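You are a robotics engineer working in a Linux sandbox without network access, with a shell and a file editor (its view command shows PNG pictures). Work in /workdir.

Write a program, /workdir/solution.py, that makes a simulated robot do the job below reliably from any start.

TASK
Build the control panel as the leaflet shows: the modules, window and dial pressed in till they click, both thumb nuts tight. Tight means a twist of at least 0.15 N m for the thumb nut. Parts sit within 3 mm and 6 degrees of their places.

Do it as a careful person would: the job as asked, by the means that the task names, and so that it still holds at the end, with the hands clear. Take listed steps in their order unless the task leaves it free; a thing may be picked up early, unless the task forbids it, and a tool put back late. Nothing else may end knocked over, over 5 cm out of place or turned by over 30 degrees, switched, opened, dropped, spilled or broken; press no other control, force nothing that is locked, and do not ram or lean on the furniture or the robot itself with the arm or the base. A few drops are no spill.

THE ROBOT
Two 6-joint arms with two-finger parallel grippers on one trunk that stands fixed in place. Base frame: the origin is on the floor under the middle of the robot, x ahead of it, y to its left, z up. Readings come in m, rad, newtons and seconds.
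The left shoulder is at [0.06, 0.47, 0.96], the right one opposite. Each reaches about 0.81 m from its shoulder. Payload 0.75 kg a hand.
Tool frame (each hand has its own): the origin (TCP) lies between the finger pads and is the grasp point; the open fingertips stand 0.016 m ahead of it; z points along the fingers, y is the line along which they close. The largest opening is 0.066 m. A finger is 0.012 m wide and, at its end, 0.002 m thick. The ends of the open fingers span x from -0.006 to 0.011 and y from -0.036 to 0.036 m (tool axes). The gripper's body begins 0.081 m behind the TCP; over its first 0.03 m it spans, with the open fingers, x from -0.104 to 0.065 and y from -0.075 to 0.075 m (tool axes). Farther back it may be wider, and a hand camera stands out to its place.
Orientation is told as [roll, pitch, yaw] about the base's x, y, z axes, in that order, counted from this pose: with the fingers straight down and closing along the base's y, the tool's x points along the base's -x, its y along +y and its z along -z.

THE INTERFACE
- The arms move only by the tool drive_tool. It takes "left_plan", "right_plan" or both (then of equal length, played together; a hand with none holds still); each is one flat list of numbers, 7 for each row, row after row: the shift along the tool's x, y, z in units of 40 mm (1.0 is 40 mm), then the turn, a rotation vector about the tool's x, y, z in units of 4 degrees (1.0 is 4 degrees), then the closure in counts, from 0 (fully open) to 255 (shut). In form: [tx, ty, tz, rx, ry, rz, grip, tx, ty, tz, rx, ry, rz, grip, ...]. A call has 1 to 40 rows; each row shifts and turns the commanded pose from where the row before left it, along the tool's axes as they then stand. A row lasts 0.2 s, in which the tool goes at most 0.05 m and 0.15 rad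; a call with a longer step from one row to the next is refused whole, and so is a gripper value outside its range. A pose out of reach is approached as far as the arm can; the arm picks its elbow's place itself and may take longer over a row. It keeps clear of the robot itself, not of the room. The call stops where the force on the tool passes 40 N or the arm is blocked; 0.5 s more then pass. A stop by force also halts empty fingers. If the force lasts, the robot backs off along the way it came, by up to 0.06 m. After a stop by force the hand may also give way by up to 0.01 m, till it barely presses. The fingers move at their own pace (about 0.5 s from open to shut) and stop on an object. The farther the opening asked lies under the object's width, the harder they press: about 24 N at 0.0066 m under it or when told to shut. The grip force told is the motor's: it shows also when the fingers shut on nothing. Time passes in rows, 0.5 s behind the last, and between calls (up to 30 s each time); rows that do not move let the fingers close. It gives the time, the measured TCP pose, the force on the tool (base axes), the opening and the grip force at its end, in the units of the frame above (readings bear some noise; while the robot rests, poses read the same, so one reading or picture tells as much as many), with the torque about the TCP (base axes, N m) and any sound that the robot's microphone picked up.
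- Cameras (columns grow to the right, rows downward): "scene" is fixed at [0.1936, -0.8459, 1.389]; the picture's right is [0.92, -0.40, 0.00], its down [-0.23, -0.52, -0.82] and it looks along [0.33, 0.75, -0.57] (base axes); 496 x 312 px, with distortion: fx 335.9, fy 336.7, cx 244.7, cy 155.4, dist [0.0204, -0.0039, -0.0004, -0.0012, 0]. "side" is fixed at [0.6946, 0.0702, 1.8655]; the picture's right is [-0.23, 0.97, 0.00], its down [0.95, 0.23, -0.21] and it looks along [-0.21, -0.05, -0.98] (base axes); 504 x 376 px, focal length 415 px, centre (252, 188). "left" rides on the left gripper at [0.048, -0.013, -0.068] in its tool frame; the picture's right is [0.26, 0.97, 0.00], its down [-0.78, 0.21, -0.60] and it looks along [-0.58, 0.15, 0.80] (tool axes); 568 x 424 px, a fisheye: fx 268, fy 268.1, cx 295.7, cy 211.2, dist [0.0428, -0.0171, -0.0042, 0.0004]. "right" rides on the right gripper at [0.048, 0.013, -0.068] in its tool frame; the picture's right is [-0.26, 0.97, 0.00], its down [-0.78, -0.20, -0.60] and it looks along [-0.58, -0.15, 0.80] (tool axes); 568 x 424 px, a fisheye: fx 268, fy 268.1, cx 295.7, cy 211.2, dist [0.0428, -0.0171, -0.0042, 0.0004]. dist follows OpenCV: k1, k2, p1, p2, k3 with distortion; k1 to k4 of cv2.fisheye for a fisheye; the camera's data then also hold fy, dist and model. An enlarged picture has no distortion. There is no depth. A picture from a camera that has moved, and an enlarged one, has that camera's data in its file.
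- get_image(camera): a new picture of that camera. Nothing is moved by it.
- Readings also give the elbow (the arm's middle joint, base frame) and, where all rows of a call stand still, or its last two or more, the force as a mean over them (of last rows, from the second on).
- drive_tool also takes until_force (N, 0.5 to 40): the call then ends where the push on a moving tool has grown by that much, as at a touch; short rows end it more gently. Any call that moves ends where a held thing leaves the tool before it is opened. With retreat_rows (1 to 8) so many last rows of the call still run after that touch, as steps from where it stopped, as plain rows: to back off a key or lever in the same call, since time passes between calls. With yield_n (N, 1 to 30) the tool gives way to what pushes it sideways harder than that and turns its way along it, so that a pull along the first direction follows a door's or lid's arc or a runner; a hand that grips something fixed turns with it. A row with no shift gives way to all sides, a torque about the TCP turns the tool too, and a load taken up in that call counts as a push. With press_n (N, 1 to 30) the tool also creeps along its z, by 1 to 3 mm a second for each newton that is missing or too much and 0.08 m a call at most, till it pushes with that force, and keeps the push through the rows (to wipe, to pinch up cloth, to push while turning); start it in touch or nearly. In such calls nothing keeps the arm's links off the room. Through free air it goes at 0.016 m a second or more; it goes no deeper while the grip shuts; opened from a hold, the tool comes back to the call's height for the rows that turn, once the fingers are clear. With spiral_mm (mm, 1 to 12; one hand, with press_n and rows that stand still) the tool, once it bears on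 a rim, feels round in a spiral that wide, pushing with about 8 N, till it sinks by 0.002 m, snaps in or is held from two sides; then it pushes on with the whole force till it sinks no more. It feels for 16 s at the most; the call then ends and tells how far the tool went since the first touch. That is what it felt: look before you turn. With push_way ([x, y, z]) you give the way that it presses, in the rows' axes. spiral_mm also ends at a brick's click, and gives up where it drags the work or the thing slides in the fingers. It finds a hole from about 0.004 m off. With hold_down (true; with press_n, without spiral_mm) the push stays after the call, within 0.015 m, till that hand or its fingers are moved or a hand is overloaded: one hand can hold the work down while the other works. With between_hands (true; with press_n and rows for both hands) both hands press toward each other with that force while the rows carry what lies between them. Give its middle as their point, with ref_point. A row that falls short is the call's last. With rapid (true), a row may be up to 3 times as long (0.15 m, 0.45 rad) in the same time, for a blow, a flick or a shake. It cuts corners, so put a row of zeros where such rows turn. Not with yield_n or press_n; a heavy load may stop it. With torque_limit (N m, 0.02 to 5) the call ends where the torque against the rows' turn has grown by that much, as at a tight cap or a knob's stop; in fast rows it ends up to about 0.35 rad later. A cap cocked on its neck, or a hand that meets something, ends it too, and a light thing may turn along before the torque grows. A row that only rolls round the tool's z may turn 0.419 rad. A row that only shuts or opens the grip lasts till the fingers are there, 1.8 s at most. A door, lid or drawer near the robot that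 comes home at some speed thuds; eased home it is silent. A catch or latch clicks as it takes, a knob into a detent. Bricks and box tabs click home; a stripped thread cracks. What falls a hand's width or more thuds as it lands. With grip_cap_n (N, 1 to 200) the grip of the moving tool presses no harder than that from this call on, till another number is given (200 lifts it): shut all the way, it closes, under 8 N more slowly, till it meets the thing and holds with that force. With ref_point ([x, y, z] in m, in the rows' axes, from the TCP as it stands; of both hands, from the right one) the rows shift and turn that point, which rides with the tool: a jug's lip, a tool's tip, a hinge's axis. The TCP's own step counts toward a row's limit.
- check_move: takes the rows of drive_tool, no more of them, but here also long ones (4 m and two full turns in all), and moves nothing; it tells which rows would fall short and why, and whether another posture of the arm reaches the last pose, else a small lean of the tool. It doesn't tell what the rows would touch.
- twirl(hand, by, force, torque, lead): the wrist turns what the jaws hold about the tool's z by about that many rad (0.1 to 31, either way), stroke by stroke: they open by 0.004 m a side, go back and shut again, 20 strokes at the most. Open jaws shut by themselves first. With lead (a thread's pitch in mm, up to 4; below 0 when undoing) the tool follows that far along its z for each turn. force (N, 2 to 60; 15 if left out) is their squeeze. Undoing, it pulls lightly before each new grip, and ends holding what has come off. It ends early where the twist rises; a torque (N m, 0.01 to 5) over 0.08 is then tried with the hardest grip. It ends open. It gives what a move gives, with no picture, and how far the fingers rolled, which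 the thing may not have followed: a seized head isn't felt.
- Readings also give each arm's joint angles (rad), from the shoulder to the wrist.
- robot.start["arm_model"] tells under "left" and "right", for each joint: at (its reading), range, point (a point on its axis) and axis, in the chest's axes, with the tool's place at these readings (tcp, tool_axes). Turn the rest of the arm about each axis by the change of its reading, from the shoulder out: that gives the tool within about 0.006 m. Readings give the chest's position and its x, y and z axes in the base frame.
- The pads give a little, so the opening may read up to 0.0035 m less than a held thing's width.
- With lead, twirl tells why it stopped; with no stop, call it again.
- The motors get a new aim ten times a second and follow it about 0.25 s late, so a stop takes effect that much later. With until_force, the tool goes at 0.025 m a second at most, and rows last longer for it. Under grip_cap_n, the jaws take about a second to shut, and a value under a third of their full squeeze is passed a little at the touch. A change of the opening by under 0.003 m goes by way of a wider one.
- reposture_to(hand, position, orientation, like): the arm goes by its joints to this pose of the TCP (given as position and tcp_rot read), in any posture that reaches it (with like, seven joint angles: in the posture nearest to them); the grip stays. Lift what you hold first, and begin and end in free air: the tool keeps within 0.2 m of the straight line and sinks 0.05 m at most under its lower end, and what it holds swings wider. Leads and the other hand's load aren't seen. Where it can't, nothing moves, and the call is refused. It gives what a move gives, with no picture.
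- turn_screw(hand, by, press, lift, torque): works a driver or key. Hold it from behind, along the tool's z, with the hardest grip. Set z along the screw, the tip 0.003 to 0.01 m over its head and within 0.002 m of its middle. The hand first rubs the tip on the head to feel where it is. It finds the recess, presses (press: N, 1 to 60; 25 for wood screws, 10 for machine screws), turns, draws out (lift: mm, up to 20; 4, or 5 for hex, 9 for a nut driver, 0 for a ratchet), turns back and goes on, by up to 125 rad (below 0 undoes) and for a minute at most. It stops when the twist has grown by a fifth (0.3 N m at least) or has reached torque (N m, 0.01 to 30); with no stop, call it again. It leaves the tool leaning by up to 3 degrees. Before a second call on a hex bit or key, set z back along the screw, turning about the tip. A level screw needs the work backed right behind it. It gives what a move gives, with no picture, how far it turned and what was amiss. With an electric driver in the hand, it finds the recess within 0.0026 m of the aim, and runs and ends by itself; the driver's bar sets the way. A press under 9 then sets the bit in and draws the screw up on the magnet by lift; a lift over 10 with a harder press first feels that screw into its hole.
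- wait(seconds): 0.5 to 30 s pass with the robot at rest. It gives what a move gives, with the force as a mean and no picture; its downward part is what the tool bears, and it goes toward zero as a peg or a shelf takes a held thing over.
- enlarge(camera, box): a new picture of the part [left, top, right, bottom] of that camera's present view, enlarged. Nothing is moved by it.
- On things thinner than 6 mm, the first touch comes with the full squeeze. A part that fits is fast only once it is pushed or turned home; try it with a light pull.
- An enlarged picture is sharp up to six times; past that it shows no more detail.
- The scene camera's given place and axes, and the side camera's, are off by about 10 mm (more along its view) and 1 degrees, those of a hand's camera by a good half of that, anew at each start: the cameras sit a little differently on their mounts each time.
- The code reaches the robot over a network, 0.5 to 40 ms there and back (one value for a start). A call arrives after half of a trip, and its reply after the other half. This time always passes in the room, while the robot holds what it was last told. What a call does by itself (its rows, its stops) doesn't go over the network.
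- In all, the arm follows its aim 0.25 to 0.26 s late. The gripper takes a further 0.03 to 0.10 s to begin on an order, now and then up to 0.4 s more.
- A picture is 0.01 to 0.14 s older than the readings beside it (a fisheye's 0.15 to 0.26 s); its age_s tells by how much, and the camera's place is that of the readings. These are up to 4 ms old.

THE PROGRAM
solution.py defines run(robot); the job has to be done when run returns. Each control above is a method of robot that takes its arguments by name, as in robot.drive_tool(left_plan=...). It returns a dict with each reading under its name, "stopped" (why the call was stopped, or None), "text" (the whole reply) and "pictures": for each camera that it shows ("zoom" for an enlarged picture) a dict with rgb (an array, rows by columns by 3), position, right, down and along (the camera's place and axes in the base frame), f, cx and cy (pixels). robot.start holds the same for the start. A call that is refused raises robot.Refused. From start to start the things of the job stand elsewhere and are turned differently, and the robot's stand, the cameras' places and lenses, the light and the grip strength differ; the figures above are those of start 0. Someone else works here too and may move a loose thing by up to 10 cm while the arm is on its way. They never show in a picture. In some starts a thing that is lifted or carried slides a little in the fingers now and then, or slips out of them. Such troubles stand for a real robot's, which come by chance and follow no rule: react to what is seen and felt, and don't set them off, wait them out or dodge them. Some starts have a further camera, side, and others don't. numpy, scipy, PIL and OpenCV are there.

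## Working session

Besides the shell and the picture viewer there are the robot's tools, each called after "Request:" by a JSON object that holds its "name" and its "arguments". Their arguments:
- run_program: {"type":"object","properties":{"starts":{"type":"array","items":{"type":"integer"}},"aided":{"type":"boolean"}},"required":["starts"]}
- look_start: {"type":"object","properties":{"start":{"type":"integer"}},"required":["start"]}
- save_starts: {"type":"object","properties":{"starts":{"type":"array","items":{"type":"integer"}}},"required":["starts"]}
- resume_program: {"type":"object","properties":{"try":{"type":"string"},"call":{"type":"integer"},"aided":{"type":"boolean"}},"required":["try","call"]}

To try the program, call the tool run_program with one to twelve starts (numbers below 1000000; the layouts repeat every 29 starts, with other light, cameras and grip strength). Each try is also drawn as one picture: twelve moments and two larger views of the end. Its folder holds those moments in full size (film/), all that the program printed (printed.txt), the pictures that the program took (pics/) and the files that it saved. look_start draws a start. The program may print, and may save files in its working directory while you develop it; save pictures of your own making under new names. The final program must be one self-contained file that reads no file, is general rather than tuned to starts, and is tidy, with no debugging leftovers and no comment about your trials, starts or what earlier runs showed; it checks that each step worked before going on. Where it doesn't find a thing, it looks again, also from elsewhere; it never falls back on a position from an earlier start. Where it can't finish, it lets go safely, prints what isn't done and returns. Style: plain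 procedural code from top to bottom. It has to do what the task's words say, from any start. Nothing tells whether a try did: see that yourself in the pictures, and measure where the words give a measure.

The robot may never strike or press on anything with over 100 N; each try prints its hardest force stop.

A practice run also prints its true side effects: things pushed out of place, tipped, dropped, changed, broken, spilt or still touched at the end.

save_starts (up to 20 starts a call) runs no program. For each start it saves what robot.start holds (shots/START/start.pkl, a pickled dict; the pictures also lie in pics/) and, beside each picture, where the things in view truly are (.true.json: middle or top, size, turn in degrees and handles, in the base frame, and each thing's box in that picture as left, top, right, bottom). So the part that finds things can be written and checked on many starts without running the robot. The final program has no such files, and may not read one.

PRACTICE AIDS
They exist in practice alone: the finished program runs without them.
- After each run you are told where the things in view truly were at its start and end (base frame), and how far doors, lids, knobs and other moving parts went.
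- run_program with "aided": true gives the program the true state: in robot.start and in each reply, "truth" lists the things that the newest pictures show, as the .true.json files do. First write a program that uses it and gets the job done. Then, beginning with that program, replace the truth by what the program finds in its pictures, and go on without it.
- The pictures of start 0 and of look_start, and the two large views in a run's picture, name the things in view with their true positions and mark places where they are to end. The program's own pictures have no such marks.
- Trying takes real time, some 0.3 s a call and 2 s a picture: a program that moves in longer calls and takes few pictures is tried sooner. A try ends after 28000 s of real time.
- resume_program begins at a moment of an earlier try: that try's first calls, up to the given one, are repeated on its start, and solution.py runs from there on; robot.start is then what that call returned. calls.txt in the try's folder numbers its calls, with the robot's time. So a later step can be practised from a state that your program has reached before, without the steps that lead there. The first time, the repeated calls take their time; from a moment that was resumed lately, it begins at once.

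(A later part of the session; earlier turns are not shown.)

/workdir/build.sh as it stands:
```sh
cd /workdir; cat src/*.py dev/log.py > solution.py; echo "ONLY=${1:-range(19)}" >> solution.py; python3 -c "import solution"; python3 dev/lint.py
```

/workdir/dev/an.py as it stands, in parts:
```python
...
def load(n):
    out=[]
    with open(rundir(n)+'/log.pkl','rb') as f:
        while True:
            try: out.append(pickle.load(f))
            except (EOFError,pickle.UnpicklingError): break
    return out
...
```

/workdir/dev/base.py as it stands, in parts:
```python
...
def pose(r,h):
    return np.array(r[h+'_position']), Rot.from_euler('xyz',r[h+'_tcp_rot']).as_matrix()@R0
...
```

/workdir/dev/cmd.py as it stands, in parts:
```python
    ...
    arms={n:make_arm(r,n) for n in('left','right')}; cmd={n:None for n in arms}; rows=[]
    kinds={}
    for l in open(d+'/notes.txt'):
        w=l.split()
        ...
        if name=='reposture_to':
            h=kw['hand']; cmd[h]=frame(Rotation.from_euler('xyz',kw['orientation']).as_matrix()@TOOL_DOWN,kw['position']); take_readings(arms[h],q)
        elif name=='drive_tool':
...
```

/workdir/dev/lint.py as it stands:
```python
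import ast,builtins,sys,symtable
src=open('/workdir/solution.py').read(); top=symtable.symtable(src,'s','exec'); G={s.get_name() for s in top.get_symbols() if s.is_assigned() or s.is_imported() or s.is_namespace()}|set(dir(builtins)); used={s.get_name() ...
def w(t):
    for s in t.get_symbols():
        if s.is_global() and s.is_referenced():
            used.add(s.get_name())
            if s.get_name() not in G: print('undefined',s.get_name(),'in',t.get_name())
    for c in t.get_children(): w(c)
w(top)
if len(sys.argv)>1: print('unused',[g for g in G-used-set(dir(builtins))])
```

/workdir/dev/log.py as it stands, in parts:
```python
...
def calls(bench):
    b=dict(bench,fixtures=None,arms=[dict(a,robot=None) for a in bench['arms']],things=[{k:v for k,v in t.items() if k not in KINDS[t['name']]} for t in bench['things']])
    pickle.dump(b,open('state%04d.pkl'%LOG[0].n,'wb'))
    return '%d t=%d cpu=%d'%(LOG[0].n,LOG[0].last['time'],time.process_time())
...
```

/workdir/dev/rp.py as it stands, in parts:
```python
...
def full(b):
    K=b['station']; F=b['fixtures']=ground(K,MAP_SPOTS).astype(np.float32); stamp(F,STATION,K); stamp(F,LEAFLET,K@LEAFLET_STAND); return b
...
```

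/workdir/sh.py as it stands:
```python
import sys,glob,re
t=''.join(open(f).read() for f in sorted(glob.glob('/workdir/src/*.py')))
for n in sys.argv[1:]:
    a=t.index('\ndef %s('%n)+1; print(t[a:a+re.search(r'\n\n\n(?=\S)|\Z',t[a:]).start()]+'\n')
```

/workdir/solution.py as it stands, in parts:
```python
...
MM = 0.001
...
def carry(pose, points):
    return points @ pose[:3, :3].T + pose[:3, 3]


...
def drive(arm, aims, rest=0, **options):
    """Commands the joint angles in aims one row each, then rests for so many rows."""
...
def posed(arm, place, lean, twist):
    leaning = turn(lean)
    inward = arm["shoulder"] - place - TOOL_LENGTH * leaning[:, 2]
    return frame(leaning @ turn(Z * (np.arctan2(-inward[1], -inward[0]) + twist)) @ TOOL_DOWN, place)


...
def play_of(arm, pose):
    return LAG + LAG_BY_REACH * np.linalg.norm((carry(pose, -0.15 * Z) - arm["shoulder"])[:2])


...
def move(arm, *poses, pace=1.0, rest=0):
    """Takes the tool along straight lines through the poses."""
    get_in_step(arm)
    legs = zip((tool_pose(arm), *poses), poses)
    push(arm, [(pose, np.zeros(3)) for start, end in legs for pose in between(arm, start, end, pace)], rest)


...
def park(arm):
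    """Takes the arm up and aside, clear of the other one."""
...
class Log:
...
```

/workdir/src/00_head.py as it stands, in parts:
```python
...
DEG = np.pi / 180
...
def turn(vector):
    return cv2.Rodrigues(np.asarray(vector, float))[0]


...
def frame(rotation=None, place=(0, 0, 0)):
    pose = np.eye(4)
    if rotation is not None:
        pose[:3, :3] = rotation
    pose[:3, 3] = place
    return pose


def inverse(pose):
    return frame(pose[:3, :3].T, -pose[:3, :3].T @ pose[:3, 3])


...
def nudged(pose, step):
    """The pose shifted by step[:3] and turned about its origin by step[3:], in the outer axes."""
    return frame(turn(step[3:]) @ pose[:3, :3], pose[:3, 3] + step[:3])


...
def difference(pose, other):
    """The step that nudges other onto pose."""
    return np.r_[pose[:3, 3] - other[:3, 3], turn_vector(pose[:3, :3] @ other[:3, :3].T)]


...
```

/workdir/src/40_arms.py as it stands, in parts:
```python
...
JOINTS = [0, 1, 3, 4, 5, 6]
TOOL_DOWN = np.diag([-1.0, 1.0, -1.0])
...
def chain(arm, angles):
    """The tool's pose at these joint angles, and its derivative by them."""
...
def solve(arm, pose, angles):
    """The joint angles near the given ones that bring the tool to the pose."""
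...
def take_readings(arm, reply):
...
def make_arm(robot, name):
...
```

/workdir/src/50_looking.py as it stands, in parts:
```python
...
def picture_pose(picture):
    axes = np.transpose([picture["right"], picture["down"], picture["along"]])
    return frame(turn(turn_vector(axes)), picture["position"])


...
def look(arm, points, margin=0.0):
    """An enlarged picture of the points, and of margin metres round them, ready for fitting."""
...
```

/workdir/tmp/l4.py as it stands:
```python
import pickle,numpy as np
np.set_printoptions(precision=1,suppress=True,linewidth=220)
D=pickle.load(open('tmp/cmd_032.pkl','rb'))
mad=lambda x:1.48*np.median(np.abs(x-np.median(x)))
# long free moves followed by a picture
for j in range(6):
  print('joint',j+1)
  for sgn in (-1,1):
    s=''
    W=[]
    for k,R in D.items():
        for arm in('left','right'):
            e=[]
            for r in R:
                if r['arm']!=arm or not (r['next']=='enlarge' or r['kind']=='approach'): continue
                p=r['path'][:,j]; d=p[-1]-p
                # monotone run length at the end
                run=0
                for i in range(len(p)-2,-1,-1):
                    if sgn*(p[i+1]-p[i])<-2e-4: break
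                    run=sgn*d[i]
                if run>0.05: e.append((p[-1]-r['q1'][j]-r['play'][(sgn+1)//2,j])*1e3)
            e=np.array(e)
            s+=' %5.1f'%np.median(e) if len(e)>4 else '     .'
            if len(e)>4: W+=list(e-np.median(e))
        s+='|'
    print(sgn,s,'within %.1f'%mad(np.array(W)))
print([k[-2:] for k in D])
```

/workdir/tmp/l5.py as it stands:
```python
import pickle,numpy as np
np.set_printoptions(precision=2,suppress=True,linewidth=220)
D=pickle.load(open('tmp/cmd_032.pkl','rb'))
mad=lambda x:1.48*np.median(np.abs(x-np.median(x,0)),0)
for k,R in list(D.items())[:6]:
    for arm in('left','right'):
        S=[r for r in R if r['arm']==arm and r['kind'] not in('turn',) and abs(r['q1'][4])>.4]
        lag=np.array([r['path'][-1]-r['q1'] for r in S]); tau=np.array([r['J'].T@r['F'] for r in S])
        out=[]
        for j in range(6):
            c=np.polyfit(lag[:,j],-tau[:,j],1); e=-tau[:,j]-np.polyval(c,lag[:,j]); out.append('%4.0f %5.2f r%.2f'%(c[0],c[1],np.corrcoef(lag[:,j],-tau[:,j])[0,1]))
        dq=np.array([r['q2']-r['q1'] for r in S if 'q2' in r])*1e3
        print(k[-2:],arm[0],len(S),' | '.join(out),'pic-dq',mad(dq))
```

```bash
cd /workdir; cat > tmp/l8.py <<'E'
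import sys,glob,pickle,numpy as np
sys.path.insert(0,'/workdir/dev'); import an
g=an.lib(); globals().update(g)
np.set_printoptions(precision=2,suppress=True,linewidth=220)
class R: pass
for s in (58,59,61,62,69):
  L=an.load((32,s)); r=R(); r.start=L[0][2]; arms={n:make_arm(r,n) for n in('left','right')}; D={n:[] for n in arms}; P={n:[] for n in arms}
  for n,(name,kw,q,t) in enumerate(L):
    if name=='enlarge' and L[n-1][0]=='drive_tool':
        a=arms[kw['camera']]; take_readings(a,L[n-1][2]); p=q['pictures']['zoom']
        T=picture_pose(p)@inverse(a['mount']); D[a['name']].append(difference(inverse(a['read'])@T,np.eye(4))*1e3)
    if name=='enlarge' and L[n-1][0]=='enlarge' and kw['camera']==L[n-1][1]['camera']:
        P[kw['camera']].append(difference(picture_pose(q['pictures']['zoom']),picture_pose(L[n-1][2]['pictures']['zoom']))*1e3)
  for h in D: print(s,h[0],len(D[h]),'mount',arms[h]['mount'][:3,3]*1e3,'mean',np.mean(D[h],0),'sd',np.std(D[h],0),'pic-pic',np.sqrt(np.mean(np.square(P[h]),0)) if P[h] else '')
E
python3 tmp/l8.py
```

```text
58 l 78 mount [ 47.16 -11.48 -68.32] mean [ 0.59 -0.22  0.02 -0.15  0.39  0.37] sd [0.57 0.55 0.21 0.81 0.63 0.64] pic-pic [0.   0.   0.04 0.04 0.03 0.02]
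58 r 123 mount [ 47.28  12.44 -68.13] mean [ 0.3   0.14 -0.22 -1.48  0.59  1.19] sd [0.21 0.21 0.16 0.75 0.79 0.55] pic-pic [0.06 0.03 0.07 0.08 0.14 0.06]
59 l 179 mount [ 47.95 -13.59 -68.04] mean [-0.54  0.18 -0.18  0.51 -0.87 -0.12] sd [0.66 0.54 0.22 0.99 1.25 0.62] pic-pic [0.04 0.07 0.09 0.11 0.11 0.14]
59 r 189 mount [ 47.59  12.77 -68.27] mean [-0.15 -0.07 -0.1  -0.65 -0.72  0.75] sd [0.24 0.21 0.16 1.02 1.29 0.72] pic-pic [0.04 0.03 0.09 0.12 0.15 0.08]
61 l 164 mount [ 48.45 -12.68 -68.01] mean [-0.62 -0.16 -0.22 -1.45 -0.31  1.07] sd [0.64 0.75 0.18 0.93 0.94 0.64] pic-pic [0.06 0.04 0.1  0.09 0.17 0.08]
61 r 28 mount [ 47.36  12.63 -68.2 ] mean [ 0.05  0.09 -0.03 -0.56  0.54 -0.71] sd [0.17 0.16 0.15 0.73 0.92 0.71] pic-pic [0. 0. 0. 0. 0. 0.]
62 l 137 mount [ 49.08 -12.58 -68.24] mean [-1.07 -0.42 -0.22 -0.15 -0.47 -0.39] sd [0.51 0.7  0.2  0.76 0.74 0.61] pic-pic [0.03 0.07 0.07 0.04 0.03 0.05]
62 r 155 mount [ 47.5   12.66 -68.37] mean [-0.11  0.01  0.07 -1.19 -0.1  -0.13] sd [0.19 0.19 0.14 0.85 0.84 0.62] pic-pic [0.05 0.04 0.06 0.1  0.17 0.32]
69 l 113 mount [ 47.8  -11.54 -68.31] mean [ 0.14 -0.57  0.09 -0.22  0.44 -0.39] sd [0.65 0.52 0.18 0.85 0.78 0.65] pic-pic [0.02 0.05 0.06 0.05 0.05 0.04]
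69 r 84 mount [ 47.23  12.63 -68.1 ] mean [ 0.2  -0.15 -0.26  0.91 -0.94 -0.57] sd [0.2  0.18 0.15 0.77 0.8  0.62] pic-pic [0.05 0.05 0.09 0.14 0.17 0.08]
```

```bash
cd /workdir; cat > tmp/l9.py <<'E'
import sys,glob,pickle,numpy as np
sys.path.insert(0,'/workdir/dev'); import an
g=an.lib(); globals().update(g)
np.set_printoptions(precision=2,suppress=True,linewidth=220)
class R: pass
for s in (58,59,61,62,69,71,83):
  L=an.load((32,s)); r=R(); r.start=L[0][2]; arms={n:make_arm(r,n) for n in('left','right')}; D={n:[] for n in arms}
  for n,(name,kw,q,t) in enumerate(L):
    if name=='enlarge' and L[n-1][0]=='drive_tool':
        a=arms[kw['camera']]; take_readings(a,L[n-1][2]); p=q['pictures']['zoom']
        D[a['name']].append((a['read'],picture_pose(p),chain(a,np.array(L[n-1][2][a['name']+'_joint angles'])[JOINTS])[0],a['angles']-np.array(L[n-1][2][a['name']+'_joint angles'])[JOINTS]))
  for h in D:
    M=arms[h]['mount']
    for k in (0,2):
        f=lambda x:np.array([difference(P@inverse(M@nudged(np.eye(4),x[6:])),nudged(d[k],x[:6])) for d in D[h] for P in [d[1]]]).ravel()*1e3
        o=least_squares(f,np.zeros(12)); print(s,h[0],'read' if k==0 else 'fk  ','base',o.x[:6]*1e3,'sd',o.fun.reshape(-1,6).std(0), (M@nudged(np.eye(4),o.x[6:]))[:3,3]*1e3)
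E
python3 tmp/l9.py
```

```text
58 l read base [ 0.35  1.12  0.44 -0.58 -0.36  0.95] sd [0.14 0.14 0.15 0.61 0.66 0.66] [ 47.51 -12.51 -67.89]
58 l fk   base [ 0.26  1.28  0.36 -0.71  0.22  0.87] sd [0.34 0.36 0.41 0.86 0.93 0.93] [ 47.51 -12.57 -67.81]
58 r read base [ 0.07 -0.22  0.45 -0.75 -0.15 -0.06] sd [0.15 0.16 0.16 0.62 0.56 0.57] [ 47.54  12.61 -67.94]
58 r fk   base [ 0.04 -0.07  0.65 -0.64 -0.16  0.42] sd [0.29 0.3  0.37 0.75 0.94 0.77] [ 47.5   12.66 -67.78]
59 l read base [-0.25 -1.06  0.42  1.09  1.46  0.33] sd [0.14 0.16 0.16 0.63 0.55 0.64] [ 47.56 -12.58 -67.8 ]
59 l fk   base [-0.36 -1.17  0.08  1.27  1.71 -0.39] sd [0.29 0.29 0.36 0.76 0.86 0.83] [ 47.58 -12.61 -68.08]
59 r read base [-0.15  0.2   0.58  1.05  1.5   0.48] sd [0.15 0.16 0.16 0.57 0.58 0.68] [ 47.52  12.61 -67.74]
59 r fk   base [-0.29  0.13  0.49  1.32  1.57  0.49] sd [0.27 0.3  0.38 0.72 0.87 0.83] [ 47.52  12.66 -67.83]
61 l read base [-0.96 -0.48  0.4  -0.55  0.93  0.05] sd [0.15 0.14 0.16 0.65 0.63 0.63] [ 47.53 -12.57 -67.81]
61 l fk   base [-1.02 -0.46  0.41 -0.43  0.88 -0.78] sd [0.29 0.3  0.34 0.63 0.98 0.84] [ 47.43 -12.67 -67.91]
61 r read base [-0.01 -0.03  0.45 -0.95  0.63  0.3 ] sd [0.15 0.16 0.14 0.58 0.68 0.76] [ 47.47  12.65 -67.78]
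61 r fk   base [ 0.01 -0.26  0.78 -0.93  0.66  0.87] sd [0.26 0.23 0.3  0.7  0.73 0.87] [ 47.39  12.8  -67.5 ]
62 l read base [-1.18 -0.12  0.49 -0.08  0.82  0.51] sd [0.15 0.16 0.16 0.6  0.64 0.63] [ 47.52 -12.56 -67.76]
62 l fk   base [-1.19  0.03  0.62 -0.19  1.02  0.86] sd [0.31 0.31 0.4  0.75 1.04 0.77] [ 47.63 -12.52 -67.58]
62 r read base [ 0.08  0.06  0.51 -0.14  0.77  0.94] sd [0.15 0.16 0.14 0.61 0.66 0.65] [ 47.52  12.61 -67.8 ]
62 r fk   base [ 0.1   0.19  0.57 -0.18  0.68  0.47] sd [0.27 0.31 0.37 0.72 0.91 0.8 ] [ 47.55  12.56 -67.76]
69 l read base [-0.23  1.    0.28  0.68  0.26  0.09] sd [0.16 0.15 0.14 0.63 0.75 0.68] [ 47.53 -12.6  -67.92]
69 l fk   base [-0.42  0.98  0.56  0.7   0.39 -0.64] sd [0.28 0.33 0.37 0.8  0.82 0.77] [ 47.55 -12.56 -67.74]
69 r read base [ 0.09 -0.1   0.73  0.66  0.37  0.25] sd [0.16 0.17 0.15 0.66 0.63 0.64] [ 47.52  12.62 -67.58]
69 r fk   base [-0.18 -0.11  1.15  0.8   0.28 -0.7 ] sd [0.26 0.27 0.38 0.82 0.84 0.81] [ 47.51  12.59 -67.23]
71 l read base [-1.38  0.4   0.39  1.39  0.39 -0.31] sd [0.18 0.15 0.13 0.59 0.62 0.65] [ 47.51 -12.62 -67.97]
71 l fk   base [-1.4   0.42  0.52  1.35  0.24 -0.42] sd [0.31 0.3  0.4  0.88 0.9  0.92] [ 47.63 -12.61 -67.98]
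71 r read base [ 0.2   0.1   0.63  1.37  0.29 -0.95] sd [0.16 0.15 0.17 0.64 0.61 0.59] [ 47.56  12.56 -67.84]
71 r fk   base [ 0.11  0.28  0.71  1.44  0.33 -0.75] sd [0.27 0.3  0.37 0.77 0.89 0.94] [ 47.54  12.58 -67.77]
83 l read base [-0.01 -1.23  0.44 -0.93  1.45 -1.16] sd [0.15 0.15 0.15 0.51 0.63 0.6 ] [ 47.5  -12.67 -67.81]
83 l fk   base [-0.   -1.36  0.82 -0.82  1.1  -0.48] sd [0.29 0.27 0.35 0.72 0.81 0.94] [ 47.55 -12.61 -67.45]
83 r read base [-0.17  0.11  0.53 -0.94  1.14 -0.68] sd [0.15 0.14 0.16 0.66 0.62 0.71] [ 47.53  12.5  -67.79]
83 r fk   base [-0.16 -0.06  0.88 -0.67  1.24 -0.56] sd [0.32 0.32 0.37 0.8  0.82 0.83] [ 47.58  12.62 -67.4 ]
```

```bash
cd /workdir
python3 - <<'E'
s=open('dev/cmd.py').read()
s=s.replace("    kinds={}\n","""    kinds={}; D={n:[] for n in arms}; B={}
    for n,(name,kw,q,t) in enumerate(L):
        if name=='enlarge' and L[n-1][0]=='drive_tool':
            h=kw['camera']; p=L[n-1][2]; D[h].append((frame(Rotation.from_euler('xyz',p[h+'_tcp_rot']).as_matrix()@TOOL_DOWN,p[h+'_position']),picture_pose(q['pictures']['zoom'])))
    for h in D:
        M=arms[h]['mount']; B[h]=least_squares(lambda x:np.r_[np.array([difference(P@inverse(M@nudged(np.eye(4),x[6:])),nudged(a,x[:6])) for a,P in D[h][:60]]).ravel()*1e3,((M@nudged(np.eye(4),x[6:]))[2,3]*1e3+67.85)*10],np.zeros(12)).x[:6]
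    def take_readings(arm,reply):
        name=arm['name']; arm['read']=nudged(frame(Rotation.from_euler('xyz',reply[name+'_tcp_rot']).as_matrix()@TOOL_DOWN,reply[name+'_position']),B[name])
        arm['angles']=solve(arm,arm['read'],np.array(reply[name+'_joint angles'])[JOINTS]); arm['gap']=reply[name+'_finger_gap']
""")
open('dev/cmd.py','w').write(s)
E
python3 dev/cmd.py 032 >/dev/null; python3 tmp/l4.py; python3 tmp/l5.py | head -6; python3 sh.py calibrate_arms camera_mount
```

```text
joint 1
-1    2.8   1.7|   0.3   3.0|   1.1   2.4|   1.0   3.7|   2.3   3.0|   1.1   2.2|  -0.0   2.2|   1.6   2.2|   1.4   2.2|   4.1   1.6|   3.7   2.8|  -0.8   2.1| within 3.1
1    2.0  -3.1|  -4.7  -2.7|  -5.5  -4.1|  -2.6  -2.6|  -1.9  -2.4|  -2.1  -1.6|  -1.5  -3.8|  -4.0  -2.9|  -0.8  -1.5|  -2.7  -3.2|  -2.7  -3.1|  -1.0  -3.5| within 2.9
joint 2
-1    4.3   2.9|   0.2   2.0|   8.9  -1.9|   1.8   1.1|  -0.0   4.3|   3.7   4.1|  -0.3   1.3|   0.5   5.0|   6.1   2.2|   4.6   4.4|   1.3   3.7|   1.9   1.2| within 4.4
1    2.6   2.5|  -2.7   0.8|   7.0   1.0|   0.5  -2.3|  -1.3   2.6|   1.5   2.2|  -0.4  -0.2|   0.2   1.4|   3.6   0.5|   5.9   1.4|   1.1   1.9|  -1.7   0.6| within 5.1
joint 3
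-1   -5.2  -0.9|   9.2   0.3|  -5.5   5.3|   0.9   5.8|   7.3  -1.9|   4.2  -4.6|  -1.7   1.5|   5.4  -4.4| -11.4   0.3| -12.0  -1.5|   3.5   0.5|   6.4   7.9| within 9.2
1   -3.5  -5.7|   9.5   0.8|  -7.3   5.3|   1.2   1.7|   6.9   0.8|   6.8  -1.6|   1.1   4.7|   3.5  -3.8|  -8.4   1.1|  -6.8   1.8|   4.0  -0.7|   3.2   5.2| within 6.4
joint 4
-1    0.5   2.9|  -0.9   0.0|  -0.1     .|   1.0   1.2|   0.5   2.2|   3.3   1.4|  -0.4   0.6|   1.2   2.1|  -1.4   2.1|   1.1  -0.3|  -2.0  -0.8|  -2.7   1.2| within 3.3
1    1.3   2.8|   0.9  -3.2|  -0.2   1.4|   0.7   0.3|   3.7   3.8|   6.4   0.5|   0.8   2.2|   3.3   3.7|  -1.1  -0.7|     .   0.4|   0.1  -3.0|   2.4   2.1| within 3.2
joint 5
-1    0.9   1.5|  -7.7  -0.8|   1.4  -5.3|   0.4  -2.0|  -4.2  -1.3|  -7.2   0.3|  -1.4  -2.2|   2.1   3.5|   4.5  -1.0|   5.0   1.6|  -5.6   3.0|  -0.4  -5.7| within 5.4
1    1.5   1.8|  -8.1  -2.7|   1.0  -2.6|  -3.6  -2.8|  -4.3  -1.4|  -7.4   2.3|  -2.3  -1.8|   0.1   0.6|   5.3  -0.1|   4.5   1.6|  -4.2   1.4|  -1.9  -6.2| within 6.3
joint 6
-1   -1.0  -0.6|  -4.7  -0.8|  -4.3  -1.6|  -3.3   0.1|  -0.5  -2.5|  -2.5  -1.3|  -0.6  -3.9|  -1.5  -2.6|  -1.1  -2.5|  -0.4  -1.5|  -3.3  -1.2|  -0.2  -2.9| within 3.9
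1    2.5   0.1|  -2.1   0.9|  -0.1   1.5|   0.5   2.2|  -0.1   0.7|  -0.3   2.3|   6.9   1.0|   1.5   0.7|   1.6  -0.1|   2.2  -0.4|   0.6   1.0|   3.0  -0.6| within 3.8
['58', '59', '61', '62', '68', '69', '71', '72', '74', '75', '79', '83']
58 l 263   31 -0.08 r0.31 |   26  0.38 r0.20 |  107  1.61 r0.50 |   -0 -0.00 r-0.01 |  -16 -0.04 r-0.05 |   10 -0.01 r0.64 pic-dq [0.62 1.86 3.27 1.04 2.01 1.37]
58 r 623   34 -0.06 r0.39 |   56  1.05 r0.39 |  113  1.48 r0.47 |    3 -0.01 r0.06 |    3 -0.08 r0.01 |    8 -0.02 r0.54 pic-dq [0.46 1.22 2.48 1.27 1.79 1.17]
59 l 496   44  0.07 r0.45 |   47  0.90 r0.36 |  151 -0.58 r0.54 |   -3  0.01 r-0.07 |   18  0.06 r0.06 |    6  0.03 r0.53 pic-dq [0.62 2.73 4.75 1.89 2.16 1.65]
59 r 514   50  0.04 r0.52 |   41  0.63 r0.34 |  171  1.30 r0.61 |   -2 -0.00 r-0.03 |  -22 -0.13 r-0.06 |   10 -0.01 r0.67 pic-dq [0.48 0.92 1.48 1.24 1.4  1.04]
61 l 1072   44  0.12 r0.51 |   20  0.13 r0.21 |   84  1.56 r0.45 |   11  0.02 r0.19 |  -14 -0.09 r-0.05 |   11  0.02 r0.63 pic-dq [1.18 1.93 3.52 1.54 2.15 1.37]
61 r 59   32  0.06 r0.37 |   48  0.85 r0.42 |   61 -0.01 r0.27 |   -8 -0.03 r-0.19 |   39 -0.01 r0.15 |    8 -0.01 r0.58 pic-dq [0.31 1.17 1.72 0.72 1.36 1.16]
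def calibrate_arms(arms):
    """Each hand looks at the board and at its own fingers from several sides. Gives the board's pose."""
    sightings = []
    for arm in arms[::-1]:
        park(arm)
    for k, arm in enumerate(arms):
        park(arms[1 - k])
        side = np.sign(arm["shoulder"][1])
        expected = find_board(arm)
        board = board if k else expected
        good, views = 0, []
        for n, (distance, twist, lean, roll, slant) in enumerate(CALIBRATION_VIEWS):
            arm["grip"] = 90 * (n % 2)
            target = expected[:3, 3] + side * 0.05 * Y
            move(arm, viewpoint(arm, target, distance, side * twist, lean, side * roll, slant), rest=2)
            view = look(arm, [target, carry(tool_pose(arm), np.array([-0.06, 0, 0.12]))], 0.12)
            views.append((view, arm["gap"]))
            found = seek(view, BOARD, expected, *((20, 3) if good < 3 else (8, 0)))
            if found["share"] > 0.55:
                sightings.append((k, arm["angles"], *sighting(view, found, spread(0.5, 0.13))))
                expected = board = calibrate(arms, sightings, board)
                good += 1
        fingers = sight_fingers(arm, views)
        if good < 4 or not fingers:
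            raise LookupError(f"the {arm['name']} hand doesn't see the circuit board and its fingers well enough")
        sightings += [(k, None, *seen) for seen in fingers]
        board = calibrate(arms, sightings, board)
    return board

def camera_mount(arm, errors):
    return nudged(arm["mount"], errors[6:])
```

```bash
cd /workdir; sed -i "s/kw\['position'\]); take_readings(arms\[h\],q)/kw['position']); cmd[h]=nudged(cmd[h],B[h]); take_readings(arms[h],q)/" dev/cmd.py; python3 dev/cmd.py 032 >/dev/null; python3 tmp/l4.py; grep -c reposture runs/032*/calls.txt | tr '\n' ' '
```

```text
joint 1
-1    0.8   1.6|   2.4   2.8|   2.8   2.5|   2.6   3.9|   4.0   3.1|  -0.3   1.7|   1.0   1.8|   1.9   2.5|   0.4   1.8|   2.3   1.1|   5.2   3.2|   1.4   2.8| within 3.0
1    0.1  -3.2|  -3.1  -2.8|  -4.1  -4.0|  -0.7  -2.7|  -0.6  -2.1|  -3.1  -2.1|   0.2  -4.0|  -3.9  -2.6|  -1.1  -1.8|  -3.9  -3.6|  -1.0  -2.8|   0.2  -2.9| within 2.9
joint 2
-1    2.4   1.9|   2.0   1.6|   6.4  -1.2|  -1.6   1.4|   2.4   4.4|   1.2   3.5|  -5.5   1.0|   4.1   3.0|   1.5   2.0|   0.7   3.9|   3.3   2.7|   4.2   0.8| within 4.2
1   -0.2   1.2|  -0.5   0.3|   4.7   1.5|  -3.8  -1.7|   1.1   2.6|  -1.4   1.8|  -5.3  -0.4|   3.3   0.4|  -1.0  -0.3|   2.3   1.7|   2.7   1.5|   1.3  -1.0| within 5.0
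joint 3
-1   -1.0  -2.5|   2.9  -1.0|  -1.8   3.3|   7.1   2.1|  -0.0  -4.0|   9.7  -5.9|   5.5   0.2|  -3.8  -1.8|  -2.6  -1.9|  -5.8  -3.8|  -0.1  -1.1|  -2.5   6.4| within 9.0
1   -0.6  -6.2|   2.3  -0.4|  -4.4   2.1|   4.7  -1.4|   3.0  -0.4|  11.0  -2.1|   9.2   3.8|  -4.2  -2.0|  -0.2  -1.2|  -1.4   0.3|  -0.8  -1.5|  -3.2   4.9| within 6.1
joint 4
-1    0.9   2.2|  -0.1   1.4|   0.7     .|   1.6   1.9|   2.5   1.6|   2.9   2.3|  -1.4   1.9|   0.0   0.7|  -0.9   1.6|   1.1   0.3|  -2.1  -1.0|  -0.6   1.0| within 3.2
1    2.2   1.4|   0.8  -1.3|   0.7   0.1|   1.2   0.4|   4.2   3.1|   6.3   1.3|  -0.1   3.7|   1.8   2.3|   0.5  -1.3|     .   0.9|  -1.4  -3.6|   3.7   0.0| within 3.0
joint 5
-1    0.6   3.0|  -2.1   1.9|   1.4  -2.1|  -0.4   0.7|  -1.5   0.3|  -8.6   1.4|  -2.4  -1.1|   6.1   3.2|   2.5   1.3|   3.7   3.5|  -3.0   4.0|   3.4  -3.2| within 5.5
1    2.0   3.4|  -3.1   0.7|   0.3   0.4|  -4.9   0.4|  -1.2   0.6|  -8.5   4.0|  -4.5  -0.4|   4.3  -0.7|   2.4   2.8|   2.5   3.7|  -1.6   2.3|   2.9  -3.6| within 6.2
joint 6
-1   -2.5  -0.3|  -1.6  -1.1|  -2.9  -1.6|  -2.0   0.2|  -0.7  -0.4|  -3.6  -1.8|   0.4  -4.1|  -1.7  -2.1|  -2.4  -2.5|  -1.5  -1.8|  -0.8  -1.0|   0.4  -1.0| within 4.0
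1    0.9   0.0|  -0.0   0.1|   1.2   0.7|   2.4   2.3|  -0.5   1.9|  -1.0   1.8|   8.3   1.2|   0.9   1.5|   1.6  -0.6|   1.6  -0.9|   2.7   1.3|   2.4   0.7| within 3.8
['58', '59', '61', '62', '68', '69', '71', '72', '74', '75', '79', '83']
runs/032_start58/calls.txt:9 runs/032_start59/calls.txt:11 runs/032_start61/calls.txt:6 runs/032_start62/calls.txt:9 runs/032_start68/calls.txt:9 runs/032_start69/calls.txt:4 runs/032_start71/calls.txt:4 runs/032_start72/calls.txt:9 runs/032_start74/calls.txt:6 runs/032_start75/calls.txt:9 runs/032_start79/calls.txt:8 runs/032_start83/calls.txt:5 
```

```bash
cd /workdir; cat > tmp/m1.py <<'E'
import pickle,numpy as np,cv2
np.set_printoptions(precision=1,suppress=True,linewidth=220)
D=pickle.load(open('tmp/cmd_032.pkl','rb'))
im=np.full((1000,1600,3),255,np.uint8)
for row,(k,arm) in enumerate([('69','left'),('61','left'),('58','right'),('71','left'),('83','right')]):
    R=[r for r in D['032_start'+k] if r['arm']==arm]; y0=100+200*row
    for v in (-3,0,3): cv2.line(im,(0,y0+20*v),(1600,y0+20*v),(200,200,200) if v else (0,0,0))
    cv2.putText(im,k+arm,(5,y0-70),0,.7,(0,0,0),2)
    for l in open('runs/032_start%s/calls.txt'%k):
        if 'reposture' in l and arm in l: x=int(l.split()[0].strip(':.')); cv2.line(im,(x,y0-80),(x,y0+80),(0,200,255))
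    for r in R:
        if r['next']=='enlarge' or r['kind']=='approach':
            e=(r['J']@(r['path'][-1]-r['q1']-r['play'].mean(0)))[:3]*1e3; u=(r['pose'][:3,3]-r['sh'])[:2]; u/=np.linalg.norm(u)
            cv2.circle(im,(r['n'],int(y0-20*(e[:2]@u))),3 if r['next']=='enlarge' else 2,(0,0,255) if r['next']=='enlarge' else (255,0,0),-1)
cv2.imwrite('tmp/a.png',im)
E
python3 tmp/m1.py; grep reposture runs/032_start69/calls.txt | cut -c1-200
```

```text
1 0.8 s reposture_to
3 3.7 s reposture_to
72 144.9 s reposture_to
82 156.9 s reposture_to
```

View /workdir/tmp/a.png

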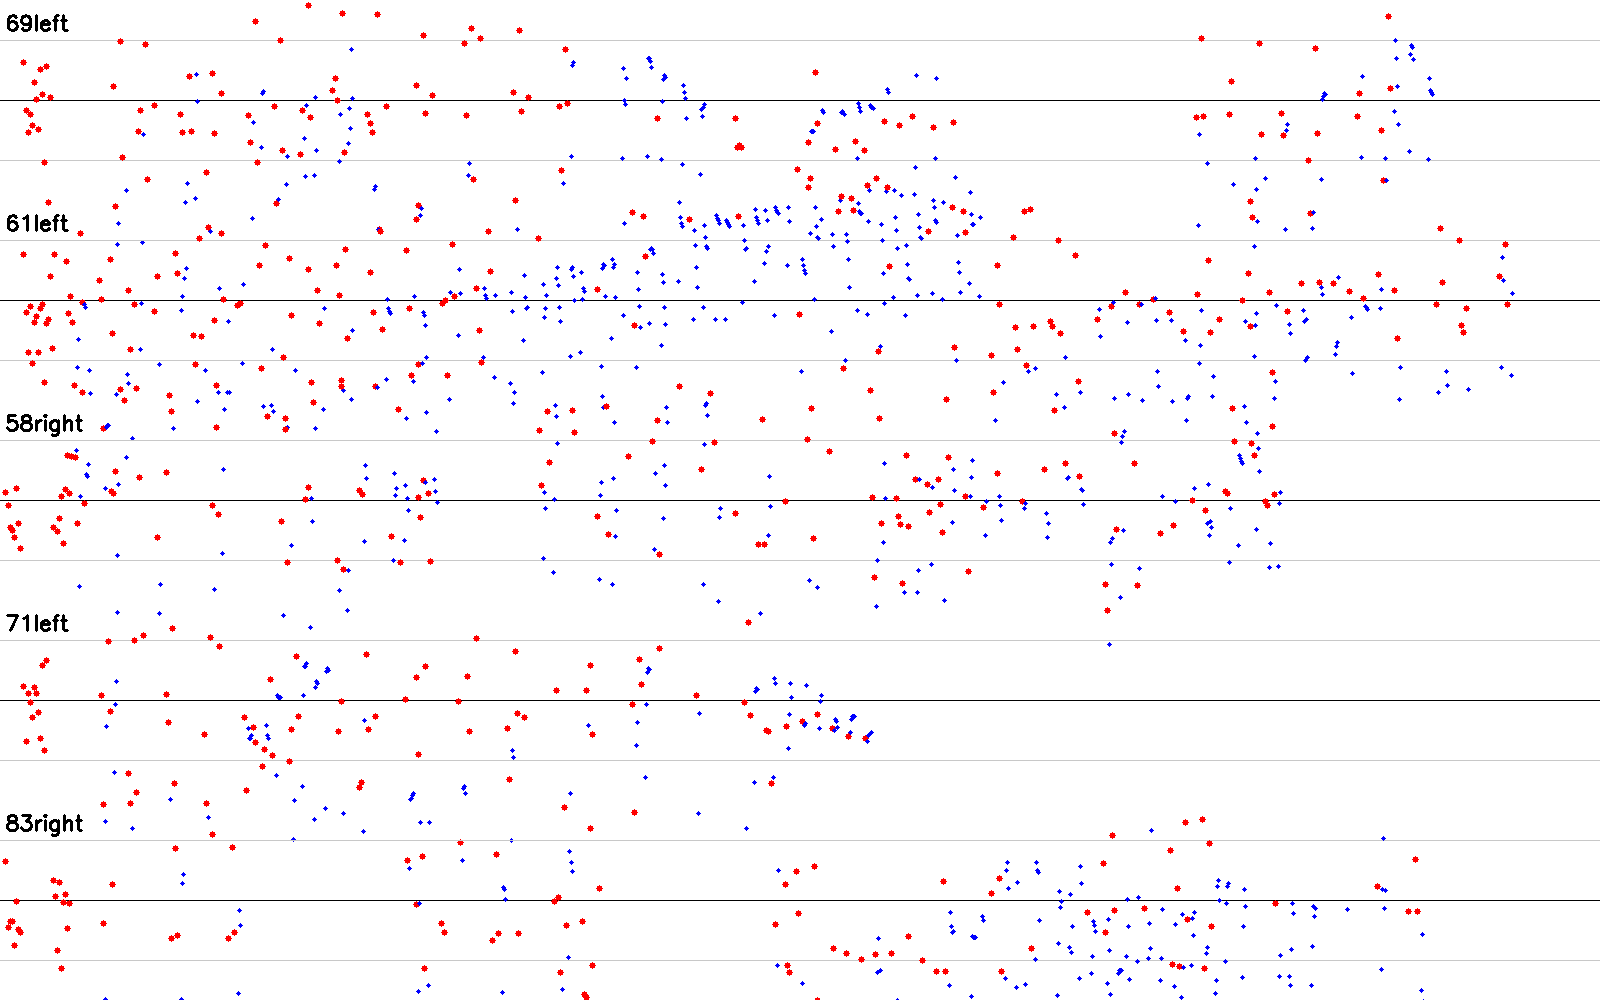

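```bash
cd /workdir; cat > tmp/m2.py <<'E'
import sys,glob,pickle,numpy as np
sys.path.insert(0,'/workdir/dev'); import an
g=an.lib(); globals().update(g)
np.set_printoptions(precision=1,suppress=True,linewidth=220)
rd=lambda q,h:frame(Rotation.from_euler('xyz',q[h+'_tcp_rot']).as_matrix()@TOOL_DOWN,q[h+'_position'])
for s,h in ((69,'left'),(71,'left'),(61,'left'),(58,'right')):
    L=an.load((32,s)); cmd=None; last=None; tl=0; print(s,h)
    for n,(name,kw,q,t) in enumerate(L):
        mine=name=='drive_tool' and h+'_plan' in kw
        if (mine or n==len(L)-1) and cmd is not None and last['time']-tl>15: print(' ',n,int(last['time']-tl),difference(cmd,rd(last,h))*1e3,np.array(last[h+'_ft_force']))
        if name=='reposture_to' and kw['hand']==h: cmd=frame(Rotation.from_euler('xyz',kw['orientation']).as_matrix()@TOOL_DOWN,kw['position']); print('  sync',n)
        if mine:
            tl=q['time']
            if q['stopped'] or 'out of reach' in q['text']: cmd=None
            if cmd is not None:
                for p in np.reshape(kw[h+'_plan'],(-1,7)): cmd=cmd@frame(turn(p[3:6]*4*DEG),p[:3]*.04)
        if 'time' in q: last=q
E
python3 tmp/m2.py
```

```text
69 left
  sync 1
  23 34 [  0.2  -0.    4.9  -1.4 -19.    5.2] [ 0.8 -1.2 -0.7]
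  113 110 [  1.6   0.7   2.9  -0.6 -17.9  -0.2] [0.8 0.4 0.3]
  180 32 [  1.4  -1.4   5.5  -1.5 -22.6   0.1] [1.9 0.2 0. ]
  248 30 [  2.3  -0.9   4.4  -4.4 -24.5   4.9] [ 1.5 -0.6 -0.9]
  416 34 [  0.8   1.2   4.4  -1.3 -19.5   6.2] [ 1.2 -0.5 -1.4]
  464 41 [  1.3  -1.5   7.   -2.3 -19.5   3.2] [ 0.5 -0.9 -1.2]
  513 36 [  1.8   0.2   4.3  -2.2 -17.5  -0.1] [ 1.2 -0.7 -2.3]
  559 34 [  3.5   0.6   4.9  -1.3 -17.6   4.2] [ 1.7 -0.8  0. ]
  808 94 [  1.2   1.9   2.6  -6.5 -21.4   0.5] [ 0.4 -0.6  0.3]
  1196 249 [  2.8   1.8  -0.1  -5.3 -19.4  -2.3] [-0.1 -0.5  0. ]
  1491 33 [  4.4   2.6  -0.9 -10.3 -20.4  -0. ] [ 0.2 -1.3 -0.9]
71 left
  sync 1
  23 35 [  1.4   1.5   5.7  -1.3 -19.   -3.8] [ 2.8  0.4 -0.2]
  101 98 [  1.8   0.1   5.9   0.7 -19.6  -3.1] [-0.4 -0.6  0.6]
  166 27 [  1.1  -0.1   7.8   2.8 -23.    3.4] [ 2.4 -0.6 -0.6]
  204 28 [  1.5   0.8   6.4   0.6 -23.9   8.1] [ 0.9 -0.2 -0.1]
  244 27 [  0.5   1.3   7.9   2.6 -25.9   4.1] [ 2.9 -1.7 -1.4]
  405 37 [  0.    0.6   6.   -2.4 -25.8   4. ] [ 1.6 -0.9 -0.8]
  458 36 [  0.1   1.    5.7  -4.2 -23.9   5.1] [ 1.4 -0.9 -1.4]
  507 35 [ -0.6   0.3   5.5  -4.  -22.1   7.6] [ 1.2  0.  -1.3]
  556 34 [ -0.1   0.2   6.5  -0.4 -25.8   7. ] [ 2.2  0.  -0.5]
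  586 34 [ -1.   -1.1   6.3  -0.1 -26.2   2.4] [ 1.5  0.5 -1.8]
  632 38 [  0.   -0.6   5.8  -0.9 -21.3   4.1] [ 2.9 -0.3 -0.3]
  696 54 [  0.2   0.7   5.2  -0.9 -22.3   4.1] [ 1.2 -1.   1.4]
  744 65 [  0.1  -0.4   4.1  -5.  -23.2   8. ] [ 0.9  0.  -1.2]
  1098 271 [ -1.4   0.1   4.9  -6.8 -22.3   3.1] [0.  0.7 0.3]
61 left
  sync 1
  23 36 [  2.6  -0.1   4.1   0.7 -20.    1.2] [ 2.3 -0.6  0.4]
  66 43 [  3.8   1.3   8.3  -3.3 -20.4   2.3] [ 2.4  0.9 -0.1]
  sync 983
  1242 27 [  2.7   0.    5.5   2.2 -19.1  -3.1] [ 3.3 -0.9 -0.6]
  sync 1392
  1436 29 [  3.   -0.1   4.4  -0.1 -19.7   5.1] [2.2 0.2 0. ]
  1499 27 [  3.   -0.4   3.9  -0.1 -17.7   7.1] [ 2.6  0.3 -1.2]
58 right
  sync 3
  53 48 [  1.   -2.    3.4   1.9 -16.   -3.2] [ 0.7 -0.2  0.2]
  sync 56
  sync 74
  sync 123
  157 23 [  3.5  -2.7   4.   -1.6 -14.4  -6.3] [ 2.9 -0.7 -0.2]
  212 54 [  3.7   1.6   5.8  -1.2 -19.4   2.7] [ 0.8  0.5 -0.3]
  281 64 [  3.1  -0.2   8.5  -1.9 -17.4  -4.3] [ 0.3  0.2 -0.2]
  539 115 [  2.    2.4   6.9   1.2 -17.6   2.2] [ 1.2 -0.4  0.3]
  597 26 [ -0.5   2.    7.6   2.8 -19.8  -0.4] [ 2.5 -0.3 -0.6]
  652 26 [  0.5   0.4   5.1   0.5 -23.6  -4.4] [ 0.8  0.  -0.1]
  701 24 [ -2.5   1.4   7.1   2.7 -21.8  -6.4] [ 3.3  1.  -1.3]
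  sync 713
  758 27 [  0.8  -0.7   4.    0.8 -19.6  -0.3] [ 2.1 -0.1 -0.6]
  807 30 [  2.9  -0.3   3.3   0.7 -22.6  -1. ] [ 3.1  0.4 -0.2]
  870 63 [  1.8   1.5   5.6   0.  -17.5  -1.3] [1.3 0.2 0.5]
  sync 1264
```

```bash
cd /workdir; cat > tmp/m3.py <<'E'
import sys,glob,pickle,numpy as np
sys.path.insert(0,'/workdir/dev'); import an
g=an.lib(); globals().update(g)
np.set_printoptions(precision=2,suppress=True,linewidth=220)
rd=lambda q,h:frame(Rotation.from_euler('xyz',q[h+'_tcp_rot']).as_matrix()@TOOL_DOWN,q[h+'_position'])
LL=[an.load(d) for d in sorted(glob.glob('runs/032_*'))]
def rnd(c,a,b): return frame(Rotation.from_euler('xyz',np.round(Rotation.from_matrix(c[:3,:3]@TOOL_DOWN).as_euler('xyz'),b)).as_matrix()@TOOL_DOWN,np.round(c[:3,3],a))
std=lambda c,p:c@frame(turn(p[3:6]*4*DEG),p[:3]*.04)
H={'std':(std,None),'r2':(lambda c,p:std(c,np.round(p,2)),None),'r3':(lambda c,p:std(c,np.round(p,3)),None),
 'half':(lambda c,p:c@frame(turn(p[3:6]*4*DEG),turn(p[3:6]*2*DEG)@p[:3]*.04),None),
 'call43':(std,lambda c:rnd(c,4,3)),'call44':(std,lambda c:rnd(c,4,4)),'call33':(std,lambda c:rnd(c,3,3))}
for k,(f,f2) in H.items():
  E=[]
  for L in LL:
   for h in('left','right'):
    cmd=None; last=None; tl=0; e=[]
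    for n,(name,kw,q,t) in enumerate(L):
        mine=name=='drive_tool' and h+'_plan' in kw
        if (mine or n==len(L)-1) and cmd is not None and last['time']-tl>15: e.append(difference(cmd,rd(last,h))*1e3)
        if name=='reposture_to' and kw['hand']==h: cmd=frame(Rotation.from_euler('xyz',kw['orientation']).as_matrix()@TOOL_DOWN,kw['position'])
        if mine:
            tl=q['time']
            if q['stopped'] or 'out of reach' in q['text']: cmd=None
            if cmd is not None:
                for p in np.reshape(kw[h+'_plan'],(-1,7)): cmd=f(cmd,p)
                if f2: cmd=f2(cmd)
        if 'time' in q: last=q
    if len(e)>3: E+=list(np.array(e)-np.mean(e,0))
  print(k,len(E),np.std(E,0))
E
python3 tmp/m3.py; sed -n 200,203p runs/032_start69/calls.txt | cut -c1-300; ls runs/032_start69 | grep -v "^v0\|^v1\|^state"
```

```text
std 316 [1.17 1.12 1.39 1.97 2.46 3.  ]
r2 316 [2.53 2.73 2.99 4.88 4.34 5.58]
r3 316 [1.22 1.16 1.43 1.99 2.51 3.01]
half 316 [101.41  13.42  25.43   1.97   2.46   3.  ]
call43 316 [1.7  1.34 1.77 3.23 3.53 4.  ]
call44 316 [1.19 1.15 1.44 2.03 2.46 3.  ]
call33 316 [3.15 2.61 3.27 3.23 3.53 4.  ]
200 322.6 s drive_tool
201 324.8 s drive_tool
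202 325.5 s drive_tool
203 327.0 s drive_tool
calls.txt
film
film.png
log.pkl
notes.txt
pics
printed.txt
shown.pkl
solution.py
```

```bash
cd /workdir; cat dev/e13.py; python3 sh.py stretch; grep -n "REACH =" src/*.py
```

```text
def run(robot):
    robot = Log(robot)
    arms = [make_arm(robot, name) for name in ("right", "left")]
    for arm in arms: park(arm)
    rng=np.random.default_rng(int(abs(robot.start['left_position'][0])*1e4)); out=[]
    for arm in arms:
        s=np.sign(arm['shoulder'][1])
        for k in range(9):
            rad=rng.uniform(.3,.54); az=-s*rng.uniform(25,50)*DEG; o=np.array([np.cos(az),np.sin(az),0]); lean=rng.uniform(0,25)*(k%2)*DEG
            P=posed(arm,arm['shoulder']+(rad+.2*np.sin(lean))*o-0.1*Z,lean*np.cross(-Z,o),rng.uniform(-1,1)); move(arm,P)
            for i in range(10):
                Q=nudged(P,rng.uniform(-1,1,6)*np.r_[[8*MM]*3,[.05*(i>5)]*3]); q0=arm['angles'].copy(); l0=arm['lag'].copy(); rest=2*(i%2)
                move(arm,Q,pace=.15,rest=rest)
                out.append((arm['name'],np.linalg.norm((carry(Q,-.15*Z)-arm['shoulder'])[:2]),lean,rest,q0,l0,solve(arm,Q,q0),arm['angles'].copy(),arm['lag'].copy(),difference(tool_pose(arm),Q)[:3]@turn(Z*az),chain(arm,q0)[1]))
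        park(arm)
    pickle.dump(out,open('hyst.pkl','wb'))
def stretch(arm, poses):
    """How far the wrist lies from the shoulder."""
    return np.linalg.norm(poses[..., :3, 3] - TOOL_LENGTH * poses[..., :3, 2] - arm["shoulder"], axis=-1)

src/40_arms.py:14:LAG_BY_REACH = np.array([[0, -59, 0, 0, 0, 0], [0, -29, 0, 0, 0, 0]]) * 1e-3
src/50_looking.py:5:REACH = 0.585
```

```bash
cd /workdir; cat > dev/e20.py <<'E'


def resync(arm):
    aim=arm['angles']+arm['lag']; pose=chain(arm,aim)[0]
    take_readings(arm, arm["robot"].reposture_to(hand=arm["name"], position=pose[:3, 3].tolist(), like=np.insert(aim, 2, 0).tolist(),
                orientation=Rotation.from_matrix(pose[:3, :3] @ TOOL_DOWN).as_euler("xyz").tolist()))
    arm['lag']=aim-arm['angles']
def run(robot):
    robot = Log(robot)
    arms = [make_arm(robot, name) for name in ("right", "left")]
    for arm in arms: park(arm)
    rng=np.random.default_rng(int(abs(robot.start['left_position'][0])*1e4)); out=[]
    for arm in arms:
        s=np.sign(arm['shoulder'][1])
        for k in range(7):
            rad=.3+.26*(k+rng.uniform())/7; az=-s*rng.uniform(25,50)*DEG; o=np.array([np.cos(az),np.sin(az),0]); lean=rng.uniform(0,25)*(k%2)*DEG
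            P=posed(arm,arm['shoulder']+(rad+.2*np.sin(lean))*o-0.1*Z,lean*np.cross(-Z,o),rng.uniform(-1,1)); move(arm,P,rest=2)
            S=[]
            def rec(kind,rows=1,rest=0): S.append(dict(kind=kind,rows=rows,rest=rest,q=arm['angles'].copy(),c=arm['angles']+arm['lag'],t=robot.last['time'],pose=arm['read'],enc=np.array(robot.last[arm['name']+'_joint angles'])[JOINTS],F=np.r_[robot.last[arm['name']+'_ft_force'],robot.last[arm['name']+'_torque']]))
            rec('come'); resync(arm); rec('sync')
            J=chain(arm,arm['angles'])[1]; q0=solve(arm,P,arm['angles']); mid=q0+play_of(arm,P).mean(0)
            for i in range(12):
                step=np.linalg.solve(chain(arm,arm['angles'])[1],np.r_[-1.5*MM*Z,0,0,0]); drive(arm,[arm['angles']+arm['lag']+step]); rec('ramp')
            move(arm,P,pace=.3); rec('back')
            amp=np.array([9,24,22,10,14,12])*1e-3; ph=rng.uniform(0,6.3,6); per=rng.uniform(10,22,6)
            for i in range(32):
                c0=arm['angles']+arm['lag']; c=mid+amp*np.sin(ph+6.283*i/per)+amp*.12*rng.normal(size=6); rows=1+2*(i%8==3); rest=2*(i%8==6)
                drive(arm,list(np.linspace(c0,c,rows+1)[1:]),rest); rec('rand',rows,rest)
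            drive(arm,[],1); rec('rest'); drive(arm,[],8); rec('rest')
            out.append(dict(arm=arm['name'],P=P,J=J,r=np.linalg.norm((carry(P,-.15*Z)-arm['shoulder'])[:2]),lean=lean,az=az,S=S,play=play_of(arm,P)))
        park(arm)
    pickle.dump(out,open('sysid.pkl','wb'))
E
sh build.sh; cat dev/e20.py >> solution.py
```

```text
(no output)
```

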